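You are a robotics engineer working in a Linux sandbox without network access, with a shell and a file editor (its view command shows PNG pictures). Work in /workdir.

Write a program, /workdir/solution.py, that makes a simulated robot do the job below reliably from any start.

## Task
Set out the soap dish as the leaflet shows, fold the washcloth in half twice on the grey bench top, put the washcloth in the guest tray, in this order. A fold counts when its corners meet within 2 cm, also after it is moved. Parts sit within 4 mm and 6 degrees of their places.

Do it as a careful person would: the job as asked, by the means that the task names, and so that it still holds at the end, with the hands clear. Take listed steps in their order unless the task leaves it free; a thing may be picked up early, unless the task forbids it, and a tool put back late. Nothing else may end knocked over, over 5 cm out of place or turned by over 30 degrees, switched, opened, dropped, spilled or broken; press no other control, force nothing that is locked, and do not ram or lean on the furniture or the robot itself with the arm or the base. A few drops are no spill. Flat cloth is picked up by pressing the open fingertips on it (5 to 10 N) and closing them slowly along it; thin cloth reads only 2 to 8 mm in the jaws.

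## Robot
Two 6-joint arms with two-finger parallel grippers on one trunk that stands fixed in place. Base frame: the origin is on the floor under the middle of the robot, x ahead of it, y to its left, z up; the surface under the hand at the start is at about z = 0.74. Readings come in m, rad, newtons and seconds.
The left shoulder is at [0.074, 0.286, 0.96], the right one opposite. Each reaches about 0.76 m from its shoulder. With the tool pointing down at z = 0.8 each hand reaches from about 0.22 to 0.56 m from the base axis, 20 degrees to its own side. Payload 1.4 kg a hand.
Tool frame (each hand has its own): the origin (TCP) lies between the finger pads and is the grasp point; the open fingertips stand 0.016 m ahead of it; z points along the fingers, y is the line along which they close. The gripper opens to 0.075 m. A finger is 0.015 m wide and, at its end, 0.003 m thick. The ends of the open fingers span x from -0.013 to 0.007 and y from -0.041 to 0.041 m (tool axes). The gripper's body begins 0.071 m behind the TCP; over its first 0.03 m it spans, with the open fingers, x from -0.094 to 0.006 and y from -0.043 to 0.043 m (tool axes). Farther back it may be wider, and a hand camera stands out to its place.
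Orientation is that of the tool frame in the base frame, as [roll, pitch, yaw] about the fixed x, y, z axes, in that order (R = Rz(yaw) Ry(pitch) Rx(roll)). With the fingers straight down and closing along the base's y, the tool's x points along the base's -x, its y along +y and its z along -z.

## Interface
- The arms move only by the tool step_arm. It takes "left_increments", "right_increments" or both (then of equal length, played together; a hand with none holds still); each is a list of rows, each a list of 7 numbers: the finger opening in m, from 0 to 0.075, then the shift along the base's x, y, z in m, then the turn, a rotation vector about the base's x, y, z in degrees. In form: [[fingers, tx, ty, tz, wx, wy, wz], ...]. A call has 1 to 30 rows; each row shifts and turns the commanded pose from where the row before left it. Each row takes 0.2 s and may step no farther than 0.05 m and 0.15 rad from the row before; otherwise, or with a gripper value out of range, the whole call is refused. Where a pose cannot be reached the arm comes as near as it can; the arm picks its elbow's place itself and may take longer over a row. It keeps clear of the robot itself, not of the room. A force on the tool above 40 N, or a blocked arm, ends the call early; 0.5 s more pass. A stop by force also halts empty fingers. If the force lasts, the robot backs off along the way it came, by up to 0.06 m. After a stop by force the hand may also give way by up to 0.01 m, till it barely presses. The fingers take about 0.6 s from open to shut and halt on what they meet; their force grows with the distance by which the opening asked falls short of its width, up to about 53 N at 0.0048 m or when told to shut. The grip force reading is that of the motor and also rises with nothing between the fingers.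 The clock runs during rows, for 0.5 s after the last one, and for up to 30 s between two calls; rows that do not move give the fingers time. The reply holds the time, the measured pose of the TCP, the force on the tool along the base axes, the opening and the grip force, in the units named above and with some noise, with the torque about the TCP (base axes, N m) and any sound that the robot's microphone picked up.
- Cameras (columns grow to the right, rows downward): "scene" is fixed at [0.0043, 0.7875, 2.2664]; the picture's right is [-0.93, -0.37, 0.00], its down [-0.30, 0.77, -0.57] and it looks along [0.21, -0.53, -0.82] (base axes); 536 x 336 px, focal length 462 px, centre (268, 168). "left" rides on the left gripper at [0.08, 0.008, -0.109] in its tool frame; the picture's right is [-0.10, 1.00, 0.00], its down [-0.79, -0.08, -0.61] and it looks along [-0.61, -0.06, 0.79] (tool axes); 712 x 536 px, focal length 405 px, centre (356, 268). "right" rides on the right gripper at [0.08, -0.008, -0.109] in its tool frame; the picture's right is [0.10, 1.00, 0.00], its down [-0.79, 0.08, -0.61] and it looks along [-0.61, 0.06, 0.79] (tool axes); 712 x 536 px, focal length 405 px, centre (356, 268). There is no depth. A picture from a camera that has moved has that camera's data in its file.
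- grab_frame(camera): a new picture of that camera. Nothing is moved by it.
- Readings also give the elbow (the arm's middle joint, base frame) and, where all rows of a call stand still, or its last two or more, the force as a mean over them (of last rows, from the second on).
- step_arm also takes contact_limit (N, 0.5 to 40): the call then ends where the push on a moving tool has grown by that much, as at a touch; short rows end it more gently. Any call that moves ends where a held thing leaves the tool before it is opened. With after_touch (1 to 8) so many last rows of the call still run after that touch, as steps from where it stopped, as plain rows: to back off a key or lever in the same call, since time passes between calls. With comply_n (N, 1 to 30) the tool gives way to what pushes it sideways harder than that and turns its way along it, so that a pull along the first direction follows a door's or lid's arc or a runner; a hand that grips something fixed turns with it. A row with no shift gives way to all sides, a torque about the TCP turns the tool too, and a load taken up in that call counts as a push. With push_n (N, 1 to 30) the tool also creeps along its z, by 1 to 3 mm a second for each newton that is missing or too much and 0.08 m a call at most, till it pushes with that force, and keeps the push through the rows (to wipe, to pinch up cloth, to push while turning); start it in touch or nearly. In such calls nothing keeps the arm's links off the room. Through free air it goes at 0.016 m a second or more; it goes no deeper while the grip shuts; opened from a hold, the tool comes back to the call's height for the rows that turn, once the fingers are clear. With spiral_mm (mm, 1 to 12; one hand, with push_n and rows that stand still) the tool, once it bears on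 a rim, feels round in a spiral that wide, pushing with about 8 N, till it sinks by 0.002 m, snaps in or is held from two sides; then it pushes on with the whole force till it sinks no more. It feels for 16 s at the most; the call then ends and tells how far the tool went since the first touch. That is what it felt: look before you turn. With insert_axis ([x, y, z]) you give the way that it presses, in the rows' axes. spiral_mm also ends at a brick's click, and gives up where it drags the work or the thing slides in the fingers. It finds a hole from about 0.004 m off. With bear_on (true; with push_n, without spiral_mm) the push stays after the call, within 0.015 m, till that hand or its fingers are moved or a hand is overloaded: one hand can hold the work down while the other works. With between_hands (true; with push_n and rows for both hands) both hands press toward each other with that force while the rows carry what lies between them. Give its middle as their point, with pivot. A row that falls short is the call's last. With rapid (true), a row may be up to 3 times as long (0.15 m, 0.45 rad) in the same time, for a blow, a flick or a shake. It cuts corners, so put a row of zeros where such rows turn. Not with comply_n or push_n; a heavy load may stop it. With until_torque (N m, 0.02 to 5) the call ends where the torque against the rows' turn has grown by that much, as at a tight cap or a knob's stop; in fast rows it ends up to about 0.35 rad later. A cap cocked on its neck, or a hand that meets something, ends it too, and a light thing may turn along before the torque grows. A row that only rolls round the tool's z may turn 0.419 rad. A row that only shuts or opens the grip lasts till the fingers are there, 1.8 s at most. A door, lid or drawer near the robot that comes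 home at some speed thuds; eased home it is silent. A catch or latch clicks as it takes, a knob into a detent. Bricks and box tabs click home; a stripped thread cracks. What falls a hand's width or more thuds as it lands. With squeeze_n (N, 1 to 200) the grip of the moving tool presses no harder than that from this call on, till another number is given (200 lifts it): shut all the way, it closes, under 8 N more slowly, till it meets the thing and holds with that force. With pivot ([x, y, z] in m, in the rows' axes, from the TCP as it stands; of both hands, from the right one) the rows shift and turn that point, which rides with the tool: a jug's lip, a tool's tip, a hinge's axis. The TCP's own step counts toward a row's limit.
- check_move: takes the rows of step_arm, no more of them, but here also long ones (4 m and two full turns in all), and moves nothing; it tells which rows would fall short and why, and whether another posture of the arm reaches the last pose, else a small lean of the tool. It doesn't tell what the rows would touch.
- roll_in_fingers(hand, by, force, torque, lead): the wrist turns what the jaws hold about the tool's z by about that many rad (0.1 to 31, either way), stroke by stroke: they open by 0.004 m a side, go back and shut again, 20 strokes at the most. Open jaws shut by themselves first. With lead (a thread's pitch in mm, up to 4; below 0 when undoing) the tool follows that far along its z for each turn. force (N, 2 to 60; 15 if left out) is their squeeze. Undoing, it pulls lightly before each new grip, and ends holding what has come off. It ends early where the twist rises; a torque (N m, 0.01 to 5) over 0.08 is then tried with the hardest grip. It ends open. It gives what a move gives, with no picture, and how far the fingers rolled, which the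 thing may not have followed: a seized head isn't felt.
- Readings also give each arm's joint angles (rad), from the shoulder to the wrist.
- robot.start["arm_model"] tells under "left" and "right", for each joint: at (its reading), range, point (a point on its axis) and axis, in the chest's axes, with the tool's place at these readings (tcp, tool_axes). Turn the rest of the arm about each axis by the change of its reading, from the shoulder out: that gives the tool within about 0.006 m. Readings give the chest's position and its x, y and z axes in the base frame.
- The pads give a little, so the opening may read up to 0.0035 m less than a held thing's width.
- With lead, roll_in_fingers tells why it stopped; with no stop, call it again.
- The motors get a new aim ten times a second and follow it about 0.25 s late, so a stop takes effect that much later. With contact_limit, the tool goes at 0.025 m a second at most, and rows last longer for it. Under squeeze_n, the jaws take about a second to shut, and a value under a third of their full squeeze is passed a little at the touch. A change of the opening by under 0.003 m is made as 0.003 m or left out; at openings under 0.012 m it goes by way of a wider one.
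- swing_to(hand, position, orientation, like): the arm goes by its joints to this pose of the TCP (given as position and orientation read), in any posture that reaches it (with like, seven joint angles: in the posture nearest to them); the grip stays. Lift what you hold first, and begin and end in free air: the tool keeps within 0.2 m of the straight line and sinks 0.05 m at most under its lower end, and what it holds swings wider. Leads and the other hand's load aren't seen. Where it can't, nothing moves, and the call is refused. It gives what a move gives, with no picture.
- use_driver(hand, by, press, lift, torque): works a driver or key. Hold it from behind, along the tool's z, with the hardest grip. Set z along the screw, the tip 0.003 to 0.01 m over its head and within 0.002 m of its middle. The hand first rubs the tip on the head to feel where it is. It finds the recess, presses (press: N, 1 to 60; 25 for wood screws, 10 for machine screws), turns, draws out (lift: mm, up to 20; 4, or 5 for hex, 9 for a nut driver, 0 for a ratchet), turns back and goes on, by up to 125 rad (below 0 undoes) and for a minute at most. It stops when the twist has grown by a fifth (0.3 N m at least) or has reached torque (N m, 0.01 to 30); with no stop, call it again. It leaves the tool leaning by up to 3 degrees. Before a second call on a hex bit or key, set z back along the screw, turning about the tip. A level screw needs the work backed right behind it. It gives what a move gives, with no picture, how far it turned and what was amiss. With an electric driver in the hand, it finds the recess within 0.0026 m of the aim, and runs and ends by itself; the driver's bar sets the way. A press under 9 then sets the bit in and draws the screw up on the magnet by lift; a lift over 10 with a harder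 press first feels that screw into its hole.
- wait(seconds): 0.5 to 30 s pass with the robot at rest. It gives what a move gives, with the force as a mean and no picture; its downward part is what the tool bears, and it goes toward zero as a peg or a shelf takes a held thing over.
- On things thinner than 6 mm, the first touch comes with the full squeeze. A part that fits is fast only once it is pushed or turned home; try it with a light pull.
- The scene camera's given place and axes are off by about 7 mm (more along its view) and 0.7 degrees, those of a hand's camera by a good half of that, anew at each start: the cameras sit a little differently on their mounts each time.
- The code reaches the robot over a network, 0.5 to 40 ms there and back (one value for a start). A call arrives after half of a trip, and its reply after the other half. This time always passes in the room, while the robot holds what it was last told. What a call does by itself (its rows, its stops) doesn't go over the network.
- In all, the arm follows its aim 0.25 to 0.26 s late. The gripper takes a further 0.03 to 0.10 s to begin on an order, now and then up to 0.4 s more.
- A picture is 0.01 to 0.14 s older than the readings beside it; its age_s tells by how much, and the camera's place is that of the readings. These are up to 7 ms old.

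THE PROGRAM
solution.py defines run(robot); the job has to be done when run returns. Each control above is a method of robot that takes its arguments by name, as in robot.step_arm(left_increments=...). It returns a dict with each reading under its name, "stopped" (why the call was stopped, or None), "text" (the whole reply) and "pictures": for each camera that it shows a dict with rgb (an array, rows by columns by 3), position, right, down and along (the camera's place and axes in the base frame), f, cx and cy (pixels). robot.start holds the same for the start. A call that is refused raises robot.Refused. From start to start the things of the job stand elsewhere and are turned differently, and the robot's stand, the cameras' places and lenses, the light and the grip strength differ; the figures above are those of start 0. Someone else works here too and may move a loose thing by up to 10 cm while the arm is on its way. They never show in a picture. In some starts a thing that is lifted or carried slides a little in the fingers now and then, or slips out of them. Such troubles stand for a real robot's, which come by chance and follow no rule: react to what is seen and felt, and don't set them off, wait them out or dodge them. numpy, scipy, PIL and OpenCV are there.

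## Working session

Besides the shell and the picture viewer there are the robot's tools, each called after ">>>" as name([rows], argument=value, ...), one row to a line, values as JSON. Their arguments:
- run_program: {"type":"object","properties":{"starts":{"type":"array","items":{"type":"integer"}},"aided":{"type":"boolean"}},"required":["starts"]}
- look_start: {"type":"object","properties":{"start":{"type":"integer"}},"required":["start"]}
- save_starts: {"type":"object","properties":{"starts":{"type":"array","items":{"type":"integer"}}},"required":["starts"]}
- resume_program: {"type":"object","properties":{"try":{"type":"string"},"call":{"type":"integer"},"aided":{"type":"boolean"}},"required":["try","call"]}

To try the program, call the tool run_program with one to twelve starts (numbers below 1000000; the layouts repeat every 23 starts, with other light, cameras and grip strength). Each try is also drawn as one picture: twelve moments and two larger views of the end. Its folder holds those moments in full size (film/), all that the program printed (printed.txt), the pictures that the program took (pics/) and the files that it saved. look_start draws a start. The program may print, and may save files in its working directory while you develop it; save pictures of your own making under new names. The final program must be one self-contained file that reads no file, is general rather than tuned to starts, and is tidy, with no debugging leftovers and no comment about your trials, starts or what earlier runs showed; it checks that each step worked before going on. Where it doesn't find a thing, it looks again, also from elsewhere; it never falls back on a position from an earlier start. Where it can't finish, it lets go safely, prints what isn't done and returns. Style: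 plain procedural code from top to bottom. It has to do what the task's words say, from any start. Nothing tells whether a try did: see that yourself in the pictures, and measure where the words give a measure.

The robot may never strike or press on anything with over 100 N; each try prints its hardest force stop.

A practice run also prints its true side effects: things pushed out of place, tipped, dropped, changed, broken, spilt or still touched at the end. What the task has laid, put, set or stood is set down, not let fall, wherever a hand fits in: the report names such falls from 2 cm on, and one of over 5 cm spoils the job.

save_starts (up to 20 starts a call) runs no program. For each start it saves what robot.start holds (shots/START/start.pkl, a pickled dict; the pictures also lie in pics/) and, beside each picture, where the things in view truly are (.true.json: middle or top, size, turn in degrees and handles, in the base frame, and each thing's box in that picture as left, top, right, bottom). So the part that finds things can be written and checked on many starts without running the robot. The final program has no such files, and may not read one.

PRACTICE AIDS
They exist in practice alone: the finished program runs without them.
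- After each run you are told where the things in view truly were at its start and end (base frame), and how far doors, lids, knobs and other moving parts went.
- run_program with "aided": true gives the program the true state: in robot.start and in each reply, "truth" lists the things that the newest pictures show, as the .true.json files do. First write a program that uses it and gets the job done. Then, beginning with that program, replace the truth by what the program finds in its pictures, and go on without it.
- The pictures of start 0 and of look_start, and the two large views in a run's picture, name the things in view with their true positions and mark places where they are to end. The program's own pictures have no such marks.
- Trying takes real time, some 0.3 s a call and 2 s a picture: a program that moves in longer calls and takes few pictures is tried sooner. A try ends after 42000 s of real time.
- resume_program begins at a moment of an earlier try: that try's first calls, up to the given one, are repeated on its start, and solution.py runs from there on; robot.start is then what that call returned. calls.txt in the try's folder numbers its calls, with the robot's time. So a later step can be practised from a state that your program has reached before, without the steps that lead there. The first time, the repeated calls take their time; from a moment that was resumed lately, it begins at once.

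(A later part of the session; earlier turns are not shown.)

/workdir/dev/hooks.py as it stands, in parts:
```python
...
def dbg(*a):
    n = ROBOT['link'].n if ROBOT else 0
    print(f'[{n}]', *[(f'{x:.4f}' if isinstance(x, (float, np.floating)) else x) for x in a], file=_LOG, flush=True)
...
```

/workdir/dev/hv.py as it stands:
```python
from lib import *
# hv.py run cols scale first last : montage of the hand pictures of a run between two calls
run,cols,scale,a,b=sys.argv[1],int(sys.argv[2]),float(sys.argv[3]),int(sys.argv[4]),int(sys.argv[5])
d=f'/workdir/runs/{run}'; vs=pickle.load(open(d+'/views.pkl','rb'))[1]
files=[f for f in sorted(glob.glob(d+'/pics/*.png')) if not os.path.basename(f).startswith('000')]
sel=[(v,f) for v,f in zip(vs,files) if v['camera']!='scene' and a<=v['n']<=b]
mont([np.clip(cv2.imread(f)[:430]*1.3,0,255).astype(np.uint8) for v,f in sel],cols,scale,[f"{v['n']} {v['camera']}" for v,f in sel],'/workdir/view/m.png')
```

```bash
cd /workdir && sed -n '/^47[0-9] /p' runs/016_start8/force.txt | cut -c1-200; echo; grep -E "^(34[2-9]|35[0-3]) " runs/015_start0/force.txt | cut -c1-200; sed -n '474,479p' runs/016_start8/calls.txt | cut -c1-600; cd dev; python3 hv.py 016_start8 5 0.42 455 540
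```

```text
470 648.2 ('l', [0.0, 0.0, 2.0], [0.56, 0.54, 2.04, 0.54, 1.4, -1.41], 0.0299)
471 649.2 ('l', [3.0, -1.0, -0.0], [0.56, 0.54, 2.05, 0.53, 1.4, -1.41], 0.0299)
472 650.1 ('l', [0.0, -0.0, -2.0], [0.56, 0.53, 2.04, 0.53, 1.4, -1.41], 0.0299)
473 651.1 ('l', [3.0, -1.0, -1.0], [0.56, 0.53, 2.05, 0.52, 1.4, -1.41], 0.0299)
474 652.0 ('l', [-1.0, 1.0, 1.0], [0.56, 0.53, 2.05, 0.52, 1.4, -1.41], 0.0299)
475 653.3 ('l', [-1.0, 0.0, 6.0], [0.56, 0.55, 2.05, 0.51, 1.4, -1.41], 0.0299)
476 654.1 ('l', [-0.0, -0.0, 12.0], [0.56, 0.56, 2.05, 0.51, 1.4, -1.41], 0.0299)
477 661.8 ('l', [0.0, -0.0, 14.0], [0.56, 0.56, 2.05, 0.51, 1.41, -1.41], 0.0037)
478 663.2 ('l', [1.0, 0.0, -2.0], [0.56, 0.5, 2.03, 0.57, 1.41, -1.41], 0.0)
479 664.7 ('l', [0.0, 0.0, -2.0], [0.56, 0.41, 1.99, 0.7, 1.4, -1.41], 0.0299)

342 502.0 ('l', [0.0, 1.0, 2.0], [0.41, 0.64, 1.77, 0.6, 1.51, -0.03], 0.0296)
343 503.4 ('l', [0.0, -0.0, 2.0], [0.41, 0.67, 1.79, 0.54, 1.51, -0.03], 0.0296)
344 504.3 ('l', [0.0, 0.0, 1.0], [0.41, 0.69, 1.8, 0.53, 1.51, -0.03], 0.0296)
345 505.2 ('l', [4.0, -0.0, -1.0], [0.41, 0.68, 1.8, 0.53, 1.52, -0.03], 0.0296)
346 506.1 ('l', [2.0, -0.0, -1.0], [0.42, 0.68, 1.8, 0.53, 1.52, -0.03], 0.0296)
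347 507.3 ('l', [-1.0, 1.0, 6.0], [0.41, 0.7, 1.8, 0.51, 1.52, -0.03], 0.0296)
348 508.4 ('l', [3.0, -0.0, 13.0], [0.41, 0.7, 1.8, 0.51, 1.52, -0.03], 0.0296)
349 511.5 ('l', [1.0, 0.0, 14.0], [0.42, 0.7, 1.8, 0.51, 1.5, -0.02], 0.0039)
350 512.9 ('l', [-1.0, -0.0, -2.0], [0.42, 0.63, 1.78, 0.58, 1.51, -0.02], 0.0037)
352 519.1 ('r', [0.0, -0.0, 2.0], [0.91, 0.62, 1.78, 0.64, 1.59, 0.35], 0.0299)
353 520.5 ('r', [-0.0, -0.0, 2.0], [0.91, 0.66, 1.8, 0.57, 1.59, 0.36], 0.0299)
474 652.0 s step_arm
475 653.3 s step_arm
476 654.1 s step_arm
477 661.8 s step_arm
478 663.2 s step_arm
479 664.7 s step_arm
```

View /workdir/view/m.png

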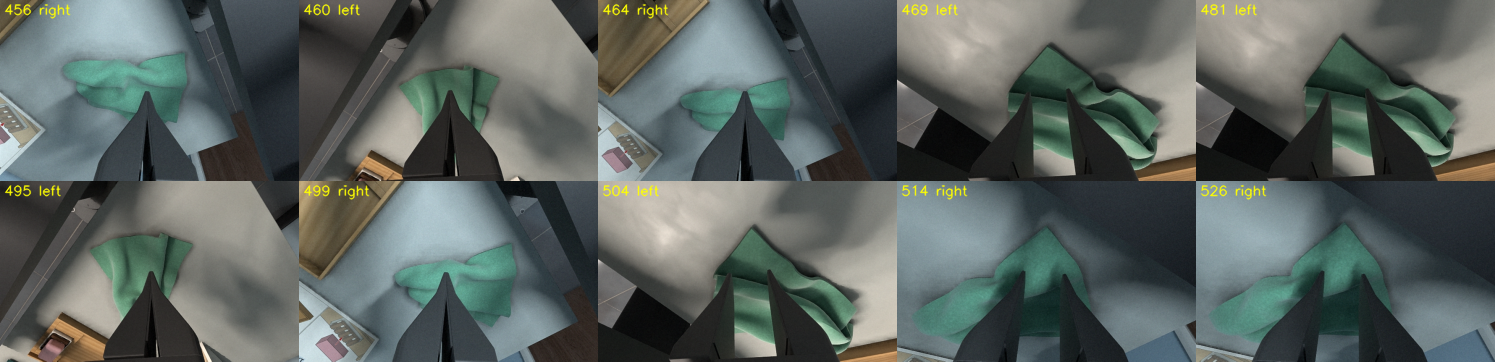

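```bash
cd /workdir && for s in 2 15 14; do echo == $s; sed -n '/CHECKPOINT flat/,$p' runs/016_start$s/dbg.txt | sed 's/np.float64//g; s/array//g' | grep -vE "hanging $|CHECK" | sed -E 's/; the commanded.*//; s/d03.*open/open/' | cut -c1-210 | head -40; grep "BOX flat" runs/016_start$s/dbg.txt | tail -1; done; cd dev; python3 hv.py 016_start15 5 0.42 520 660
```

```text
== 2
[1108] box near ([[2.0, -0.0], [-14.0, 3.0], [6.0, -4.0], [-8.0, -3.0]], ([0.2722, 0.2688]), 0.006687741005929792)
[1112] box near ([[-4.0, -1.0], [-6.0, -4.0], [15.0, 9.0], [3.0, 15.0]], ([0.2775, 0.2886]), 0.0038971438572165985)
[1112] fold 1 at ['(0.4647 0.1696 0.7400 | 89.5)', '(0.4627 -0.0672 0.7400 | -92.0)']
[1117] over [([-1.0347,  0.326 , 11.3088]), ([-0.1905, -0.6196, 13.0287])]
[1120] pressed [([-0.158 , -0.3686,  5.0151]), ([-0.6539, -0.3535,  2.6692])]
[1121] closed [(([ 0.7133, -0.4735,  5.0779]), 0.0062), (([-1.6531, -0.886 ,  2.5065]), 0.0045)]
[1125] CLOTH hanging [[528, 198, 32], [537, -77, 16], [523, -89, 14], [519, 186, 5]] open 0.1200 top 0.1530 w [0.0025, 0.0042] t 1868.6000
[1127] CLOTH draped [[491, 194, 7], [509, -82, 9], [508, -96, 3], [516, 184, 3]] open 0.5000 top 0.0190 w [0.0025, 0.0042] t 1873.2000
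[1127] draped [([ 6.2056, -2.164 ,  3.5754]), ([2.5223, 2.2762, 1.8894])] 
[1137] BOX half (0.4684 0.0502 0.7400 | -0.8) size [139. 278.] stray 8 gaps [4. 9. 9. 3.] corners [[394, -87], [540, -91], [535, 189], [404, 189]]
[1138] CLOTH half [[499, 193, 7], [516, -79, 9], [515, -92, 3], [523, 182, 3]] open 0.5100 top 0.0210 w [0.0, 0.0] t 1897.2000
[1144] over [([-0.6542, -0.4193, 15.9797])]
[1147] pressed [([-1.3433,  0.1638,  7.8037])]
[1148] closed [(([-1.0923,  8.4625,  7.5768]), 0.0081)]
[1151] CLOTH top [[502, 183, 8], [503, 35, 126], [500, 28, 116], [525, 173, 3]] open 0.2800 top 0.1400 w [0.007, 0.0] t 1922.2000
[1154] CLOTH over [[503, 180, 5], [507, 183, 37], [496, 160, 28], [525, 171, 3]] open 0.2400 top 0.0570 w [0.007, 0.0] t 1926.0000
[1172] BOX quarter (0.4713 0.1421 0.7400 | 4.7) size [148. 157.] stray 10 gaps [ 2. 17.  1.  6.] corners [[405, 69], [567, 61], [523, 219], [389, 219]]
[1173] CLOTH quarter [[505, 173, 6], [507, 226, 4], [507, 219, 10], [527, 163, 3]] open 0.3100 top 0.0330 w [0.0, 0.0] t 1965.0000
[1177] box near ([[56.0, -12.0], [22.0, -11.0], [18.0, -0.0], [1395.0, -250.0]], ([0.571, 0.639]), 0.08031264693566617)
[1185] BOX moved (0.4716 0.1418 0.7400 | 4.2) size [148. 156.] stray 10 gaps [ 2. 18.  3.  8.] corners [[406, 69], [568, 62], [523, 215], [390, 222]]
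[1186] CLOTH moved [[505, 173, 6], [507, 226, 4], [507, 219, 10], [527, 163, 3]] open 0.3100 top 0.0330 w [0.0, 0.0] t 1993.0000
[1189] box near ([[1.0, -9.0], [20.0, -10.0], [18.0, 2.0], [782.0, -200.0]], ([0.2438, 0.3649]), 0.06452864735975448)
[1192] BOX tray (0.4537 -0.2655 0.7400 | -119.3) None
[1194] CLOTH tray [[505, 173, 6], [507, 226, 4], [507, 219, 10], [527, 163, 3]] open 0.3100 top 0.0330 w [0.0, 0.0] t 2008.0000
[1103] BOX flat (0.4639 0.0542 0.7400 | -0.1) size [273. 274.] stray 5 gaps [4. 7. 1. 0.] corners [[323, -80], [606, -86], [596, 192], [331, 190]]
== 15
[530] box near ([[1.0, -8.0], [0.0, -10.0], [1.0, -2.0], [-3.0, -1.0]], ([0.2747, 0.2848]), 0.006819695639990828)
[533] box near ([[-4.0, 0.0], [1.0, -1.0], [8.0, -1.0], [6.0, 11.0]], ([0.2767, 0.2828]), 0.004769966804581653)
[533] fold 1 at ['(0.4072 0.1365 0.7400 | 88.7)', '(0.4047 -0.1037 0.7400 | -92.7)']
[538] over [([-0.0093,  0.5619, 11.9761]), ([ 0.3945, -0.1368, 11.9189])]
[540] pressed [([-2.7067,  2.375 ,  3.4008]), ([ 0.9892, -1.5589,  4.5546])]
[541] STOP stopped in row 4 (left hand): the held thing left the tool
[542] pressed [([-1.968 ,  2.1658,  2.8511]), ([ 1.3275, -1.0785,  4.7227])]
[543] STOP stopped in row 4 (right hand): the held thing left the tool
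[544] pressed [([-1.8613,  2.3743,  3.0532]), ([ 1.2283, -0.9066,  4.8128])]
[545] closed [(([-0.9073,  2.4776,  3.0085]), 0.0056), (([ 1.0103, -1.0044,  4.5279]), 0.0053)]
[549] CLOTH hanging [[504, 164, 29], [517, -113, 17], [510, -123, 13], [499, 154, 16]] open 0.1500 top 0.1500 w [0.0053, 0.0024] t 783.2000
[551] CLOTH draped [[446, 168, 8], [470, -110, 7], [461, -119, 3], [449, 158, 3]] open 0.5000 top 0.0200 w [0.0053, 0.0024] t 787.6000
[551] draped [([-2.3054,  0.5019,  1.2072]), ([5.8826, 2.8416, 4.846 ])] 
[561] BOX half (0.4015 0.0236 0.7400 | 3.1) size [140. 285.] stray 8 gaps [ 1. 10.  6.  2.] corners [[340, -120], [480, -117], [463, 171], [323, 161]]
[562] CLOTH half [[451, 165, 8], [470, -110, 7], [460, -120, 3], [453, 156, 3]] open 0.5200 top 0.0190 w [0.0, 0.0] t 812.4000
[567] box near ([[-2.0, -0.0], [3.0, 0.0], [8.0, -14.0], [23.0, 18.0]], ([0.1345, 0.2857]), 0.01585364462680207)
[567] fold 2 at (0.4098 0.0294 0.7400 | 178.3)
[572] over [([ 1.2854, -0.3852, 15.8589])]
[575] pressed [([-1.8879,  1.735 ,  5.6299])]
[576] closed [(([-2.42  , -0.2807,  5.1268]), 0.008)]
[580] CLOTH hanging [[441, 125, 34], [454, 100, 38], [447, 112, 20], [430, 125, 27]] open 0.1000 top 0.1680 w [0.008, 0.0] t 842.9000
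[582] CLOTH draped [[443, 72, 10], [459, 18, 3], [449, 71, 3], [432, 71, 8]] open 0.2400 top 0.0500 w [0.008, 0.0] t 847.1000
[582] draped [([1.9835, 4.7421, 5.6155])] 
[591] BOX quarter (0.3859 0.0098 0.7400 | 1.6) size [146. 142.] stray 8 gaps [2. 8. 5. 8.] corners [[323, -52], [462, -69], [456, 84], [303, 77]]
[592] CLOTH quarter [[443, 76, 10], [459, 18, 3], [448, 75, 3], [432, 75, 9]] open 0.2700 top 0.0320 w [0.0, 0.0] t 865.2000
[596] box near ([[5.0, -3.0], [34.0, -8.0], [-0.0, 7.0], [10.0, 31.0]], ([0.157 , 0.1676]), 0.01155787479020744)
[596] carry at (0.4112 -0.0422 0.7400 | -178.8)
[598] over [([-0.9106, -0.5988, 19.2235])]
[601] pressed [([-2.9691, -0.6281, 11.5957])]
[602] closed [(([-2.0816,  3.5622, 11.2315]), 0.0077)]
[607] CLOTH hanging [[447, 99, 52], [444, 80, 19], [448, 98, 18], [436, 105, 36]] open 0.1100 top 0.1650 w [0.0, 0.0077] t 885.2000
[609] CLOTH draped [[444, 65, 13], [442, 72, 3], [442, 84, 6], [431, 73, 15]] open 0.2400 top 0.0400 w [0.0, 0.0073] t 889.2000
[609] draped [([-0.7093,  5.415 ,  3.5121])] 
[619] BOX moved (0.3762 0.0272 0.7400 | -4.7) size [144. 138.] stray 8 gaps [9. 5. 9. 1.] corners [[289, -33], [445, -49], [452, 99], [320, 92]]
[620] CLOTH moved [[442, 74, 13], [440, 81, 3], [439, 93, 5], [429, 82, 15]] open 0.2600 top 0.0340 w [0.0, 0.0] t 913.7000
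[623] box near ([[15.0, -5.0], [29.0, -8.0], [12.0, -11.0], [7.0, 42.0]], ([0.1571, 0.1584]), 0.00902815781660562)
[623] carry at (0.3903 -0.0357 0.7400 | 172.9)
[628] over [([ 1.05  , -0.4767, 19.9734])]
[630] pressed [([-2.1852,  0.3916, 12.1277])]
[631] closed [(([-1.643 ,  6.9436, 11.7123]), 0.008)]
[525] BOX flat (0.4044 0.0174 0.7400 | -1.2) size [273. 277.] stray 5 gaps [1. 6. 2. 2.] corners [[264, -114], [542, -129], [540, 155], [272, 157]]
== 14
[355] flip corner [12.6889 -0.8788  0.    ]
[358] flip corner []
[363] over [([ 1.3738, -0.232 , 11.2321]), ([ 1.5587, -0.1302, 12.422 ])]
[365] pressed [([-3.9655,  1.4692,  2.2329]), ([ 0.6743, -0.1034,  6.2338])]
[366] closed [(([3.1821, 0.0231, 2.3385]), 0.0042), (([4.7686, 0.5205, 5.9653]), 0.0068)]
[369] CLOTH top [[563, 160, 3], [558, -117, 3], [452, -96, 97], [438, 151, 132]] open 0.5000 top 0.1320 w [0.0022, 0.006] t 618.5000
[371] CLOTH over [[564, 160, 3], [561, -116, 1], [564, -101, 5], [567, 145, 26]] open 0.4200 top 0.0310 w [0.0022, 0.0048] t 622.3000
[371] over [([ -0.7324, -12.9839,  16.9941]), ([-0.6091, 12.0968, 20.2126])]
[397] BOX half (0.5313 0.0175 0.7400 | -4.8) size [130. 273.] stray 17 gaps [ 1.  7.  7. 18.] corners [[465, -115], [605, -123], [585, 133], [470, 176]]
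[398] CLOTH half [[565, 157, 3], [557, -122, 3], [560, -123, 27], [560, 145, 26]] open 0.4500 top 0.0310 w [0.0, 0.0] t 689.5000
[350] BOX flat (0.4336 0.0268 0.7400 | 1.0) size [266. 272.] stray 13 gaps [ 6. 13.  3. 12.] corners [[324, -91], [567, -126], [565, 167], [278, 158]]
```

View /workdir/view/m.png

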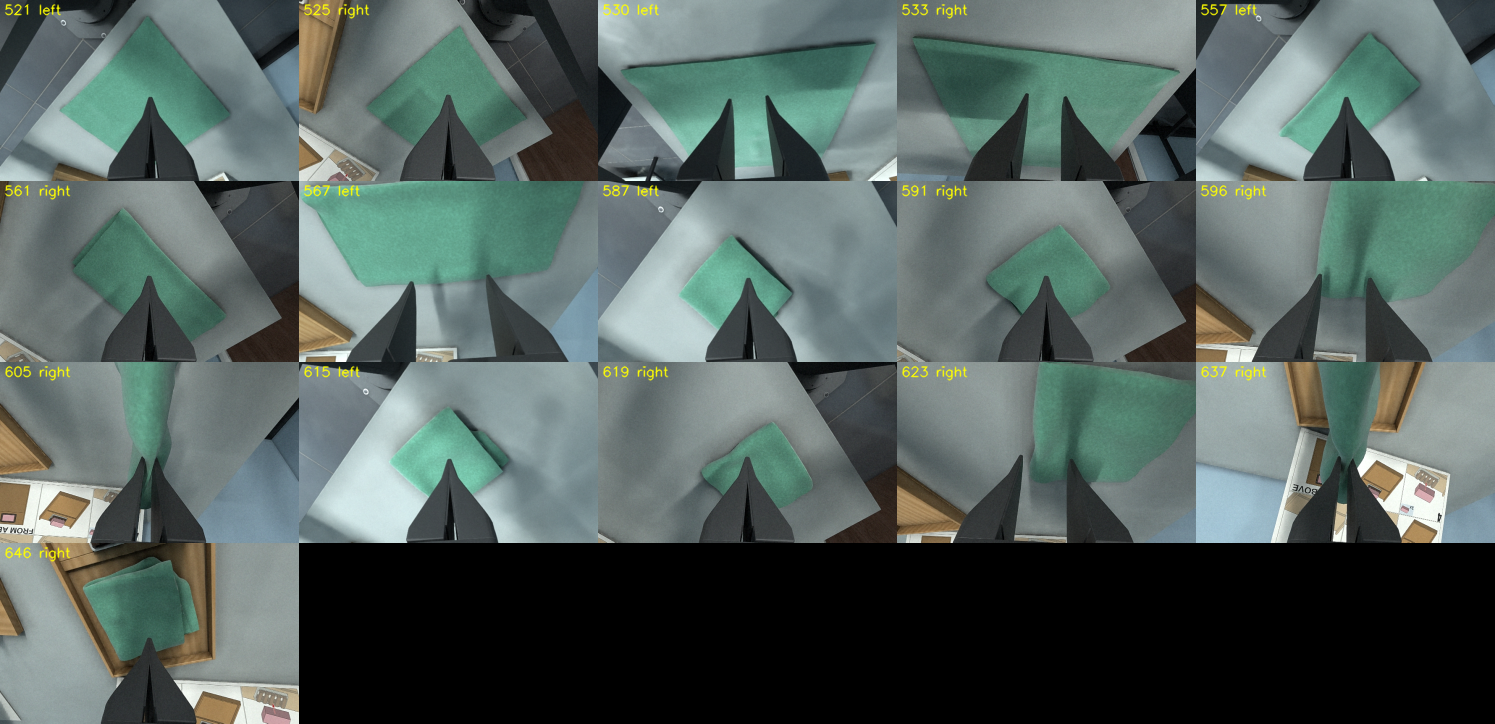

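```bash
cd /workdir && cat > dev/pl.sh <<'E'
#!/bin/bash
# pl.sh run from to [width]: compact parts log
awk -v a=$2 -v b=$3 '{n=substr($1,2)+0; if (n>=a && n<=b) print}' /workdir/runs/$1/dbg.txt | grep -vE "candidate|edge " | sed -E 's/np.float64//g; s/array//g; s/; the commanded.*//; s/approached as far as the arm can//; s/([0-9]\.[0-9])[0-9]*( |\])/\1\2/g; s/ +/ /g; s/\[ /[/g' | cut -c1-${4:-130}
E
chmod +x dev/pl.sh; grep CHECKP runs/016_start{13,22,6,4,2}/dbg.txt | cut -c1-70 | awk '{printf "%s %s %s; ", $1,$3,$5} END {print ""}'; awk '/CHECKPOINT survey/{f=1} f' runs/016_start13/dbg.txt | grep -nE "plan|seated|spiral|STOP|CHECK" | sed -E 's/np.float64//g; s/array//g; s/ +/ /g' | cut -c1-260 | head -40
```

```text
runs/016_start13/dbg.txt:[86] survey 86; runs/016_start13/dbg.txt:[167] dish 167; runs/016_start13/dbg.txt:[376] rest 376; runs/016_start13/dbg.txt:[754] soap 754; runs/016_start13/dbg.txt:[757] parts 757; runs/016_start22/dbg.txt:[121] survey 121; runs/016_start22/dbg.txt:[269] dish 269; runs/016_start22/dbg.txt:[451] rest 451; runs/016_start22/dbg.txt:[577] soap 577; runs/016_start22/dbg.txt:[580] parts 580; runs/016_start6/dbg.txt:[85] survey 85; runs/016_start6/dbg.txt:[161] dish 161; runs/016_start6/dbg.txt:[292] rest 292; runs/016_start6/dbg.txt:[414] soap 414; runs/016_start6/dbg.txt:[416] parts 416; runs/016_start4/dbg.txt:[85] survey 85; runs/016_start4/dbg.txt:[906] dish 906; runs/016_start4/dbg.txt:[1035] rest 1035; runs/016_start4/dbg.txt:[1198] soap 1198; runs/016_start4/dbg.txt:[1201] parts 1201; runs/016_start2/dbg.txt:[84] survey 84; runs/016_start2/dbg.txt:[211] dish 211; runs/016_start2/dbg.txt:[522] rest 522; runs/016_start2/dbg.txt:[1024] soap 1024; runs/016_start2/dbg.txt:[1027] parts 1027; runs/016_start2/dbg.txt:[1105] flat 1105; runs/016_start2/dbg.txt:[1139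] half 1139; runs/016_start2/dbg.txt:[1174] quarter 1174; 
1:[86] CHECKPOINT survey call 86 cpu 22.1242
2:[86] plan dish [(3.4, 'right', -10, None)]
26:[120] spiral None ['the right tool went since the first touch: [-0.0006, 0.0003, -0.0032]']
50:[166] seated dish 0.9559 68 [ 0.4496 -1.1809 1.6096] [-0.1675 0.0482 -0.0841]
51:[167] CHECKPOINT dish call 167 cpu 24.4382
52:[167] plan rest [(inf, 'right', -20, None), (4.1, 'left', 5, '(0.2800 -0.1400 0.7400 | 30.0)'), (inf, 'right', -20, '(0.2800 -0.2200 0.7400 | 0.0)')]
62:[190] plan rest [(0.3, 'right', 5, None)]
119:[279] spiral None ['the right tool went since the first touch: [0.0002, -0.0004, -0.0019]']
144:[324] seated rest 0.0891 101 [-3.1236 -4.2433 -0.0581] [-0.001 -0.0627 -0.4978]
147:[327] seated rest 0.0690 116 [ 3.2513 2.884 -0.0007] [-0.0131 0.0321 -1.6573]
150:[330] seated rest 0.0820 122 [-0.9724 -2.1279 -0.0228] [ 0.0325 -0.0148 0.5184]
151:[330] plan rest [(0.4, 'right', 5, None)]
183:[375] seated rest 0.1636 110 [-2.8358 5.0012 0.0458] [-0.0257 -0.0071 0.7106]
184:[376] CHECKPOINT rest call 376 cpu 31.4338
185:[376] plan soap [(1.4, 'right', 20, None)]
266:[487] seated soap 0.4800 50 [ 5.7255 -8.7824 -0.035 ] [ 0.0104 -0.0022 -0.2275]
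269:[490] seated soap 0.4400 50 [ 7.3229 -8.0599 -0.0385] [-0.0025 0.0203 0.2836]
272:[493] seated soap 0.3200 50 [ 6.6373 -8.75 -0.0687] [0.0284 0.0244 0.3186]
273:[493] plan soap [(0.4, 'right', 5, None)]
323:[567] seated soap 0.4400 50 [-4.0732 4.0966 0.025 ] [-0.0069 0.0008 0.8426]
326:[570] seated soap 0.0800 50 [-6.1605 -0.3462 0.0247] [ 0.0053 -0.0223 0.2418]
329:[573] seated soap 0.3600 50 [-6.0777 5.9319 0.0538] [-0.014 -0.0125 0.6317]
330:[573] plan soap [(0.4, 'right', 5, None)]
369:[617] seated soap 0.4200 50 [-4.7978 7.0159 0.052 ] [-0.0137 0.0064 -2.1799]
372:[621] seated soap 0.4600 50 [-6.9346 -5.7963 0.0095] [ 0.0298 -0.0099 -2.4402]
375:[624] seated soap 0.5400 50 [-4.3537 6.6978 0.0748] [-0.0177 -0.0353 -2.2449]
376:[624] plan soap [(0.4, 'right', 5, None)]
477:[747] seated soap 0.4200 50 [0.826 4.7161 0.022 ] [-0.0126 0.0057 0.1116]
480:[750] seated soap 0.3400 50 [-2.8446 -7.9724 -0.0005] [ 0.0336 0.0006 -0.4964]
483:[753] seated soap 0.3800 50 [ 1.7205 -1.4134 -0.0026] [ 0.0123 0.0109 -0.0799]
484:[754] CHECKPOINT soap call 754 cpu 41.8678
485:[757] CHECKPOINT parts call 757 cpu 41.9700
493:[777] STOP stopped in row 5 (left hand): the held thing left the tool; the commanded pose is now the measured one ["left joints allow a turn about the tool's z of: [0.524, -3.665]"]
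498:[788] STOP stopped in row 4 (left hand): the held thing left the tool; the commanded pose is now the measured one ["left joints allow a turn about the tool's z of: [0.524, -3.665]"]
507:[811] STOP stopped in row 5 (left hand): the held thing left the tool; the commanded pose is now the measured one ["left joints allow a turn about the tool's z of: [0.524, -3.665]"]
512:[823] STOP stopped in row 5 (left hand): the held thing left the tool; the commanded pose is now the measured one ["left joints allow a turn about the tool's z of: [0.698, -3.491]"]
521:[846] STOP stopped in row 9 (left hand): the held thing left the tool; the commanded pose is now the measured one ["left joints allow a turn about the tool's z of: [1.571, -2.618]"]
524:[856] STOP None ["right hand out of reach, approached as far as the arm can: row 1 (row 1: the arm would meet the robot's body; short by 0.005 m and 0.017 rad)", "right joints allow a turn about the tool's z of: [0.0, -1.396]"]
527:[858] STOP None ["right hand out of reach, approached as far as the arm can: row 1 (row 1: the arm would meet the robot's body; short by 0.012 m and 0.017 rad)", "right joints allow a turn about the tool's z of: [0.0, -1.396]"]
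```

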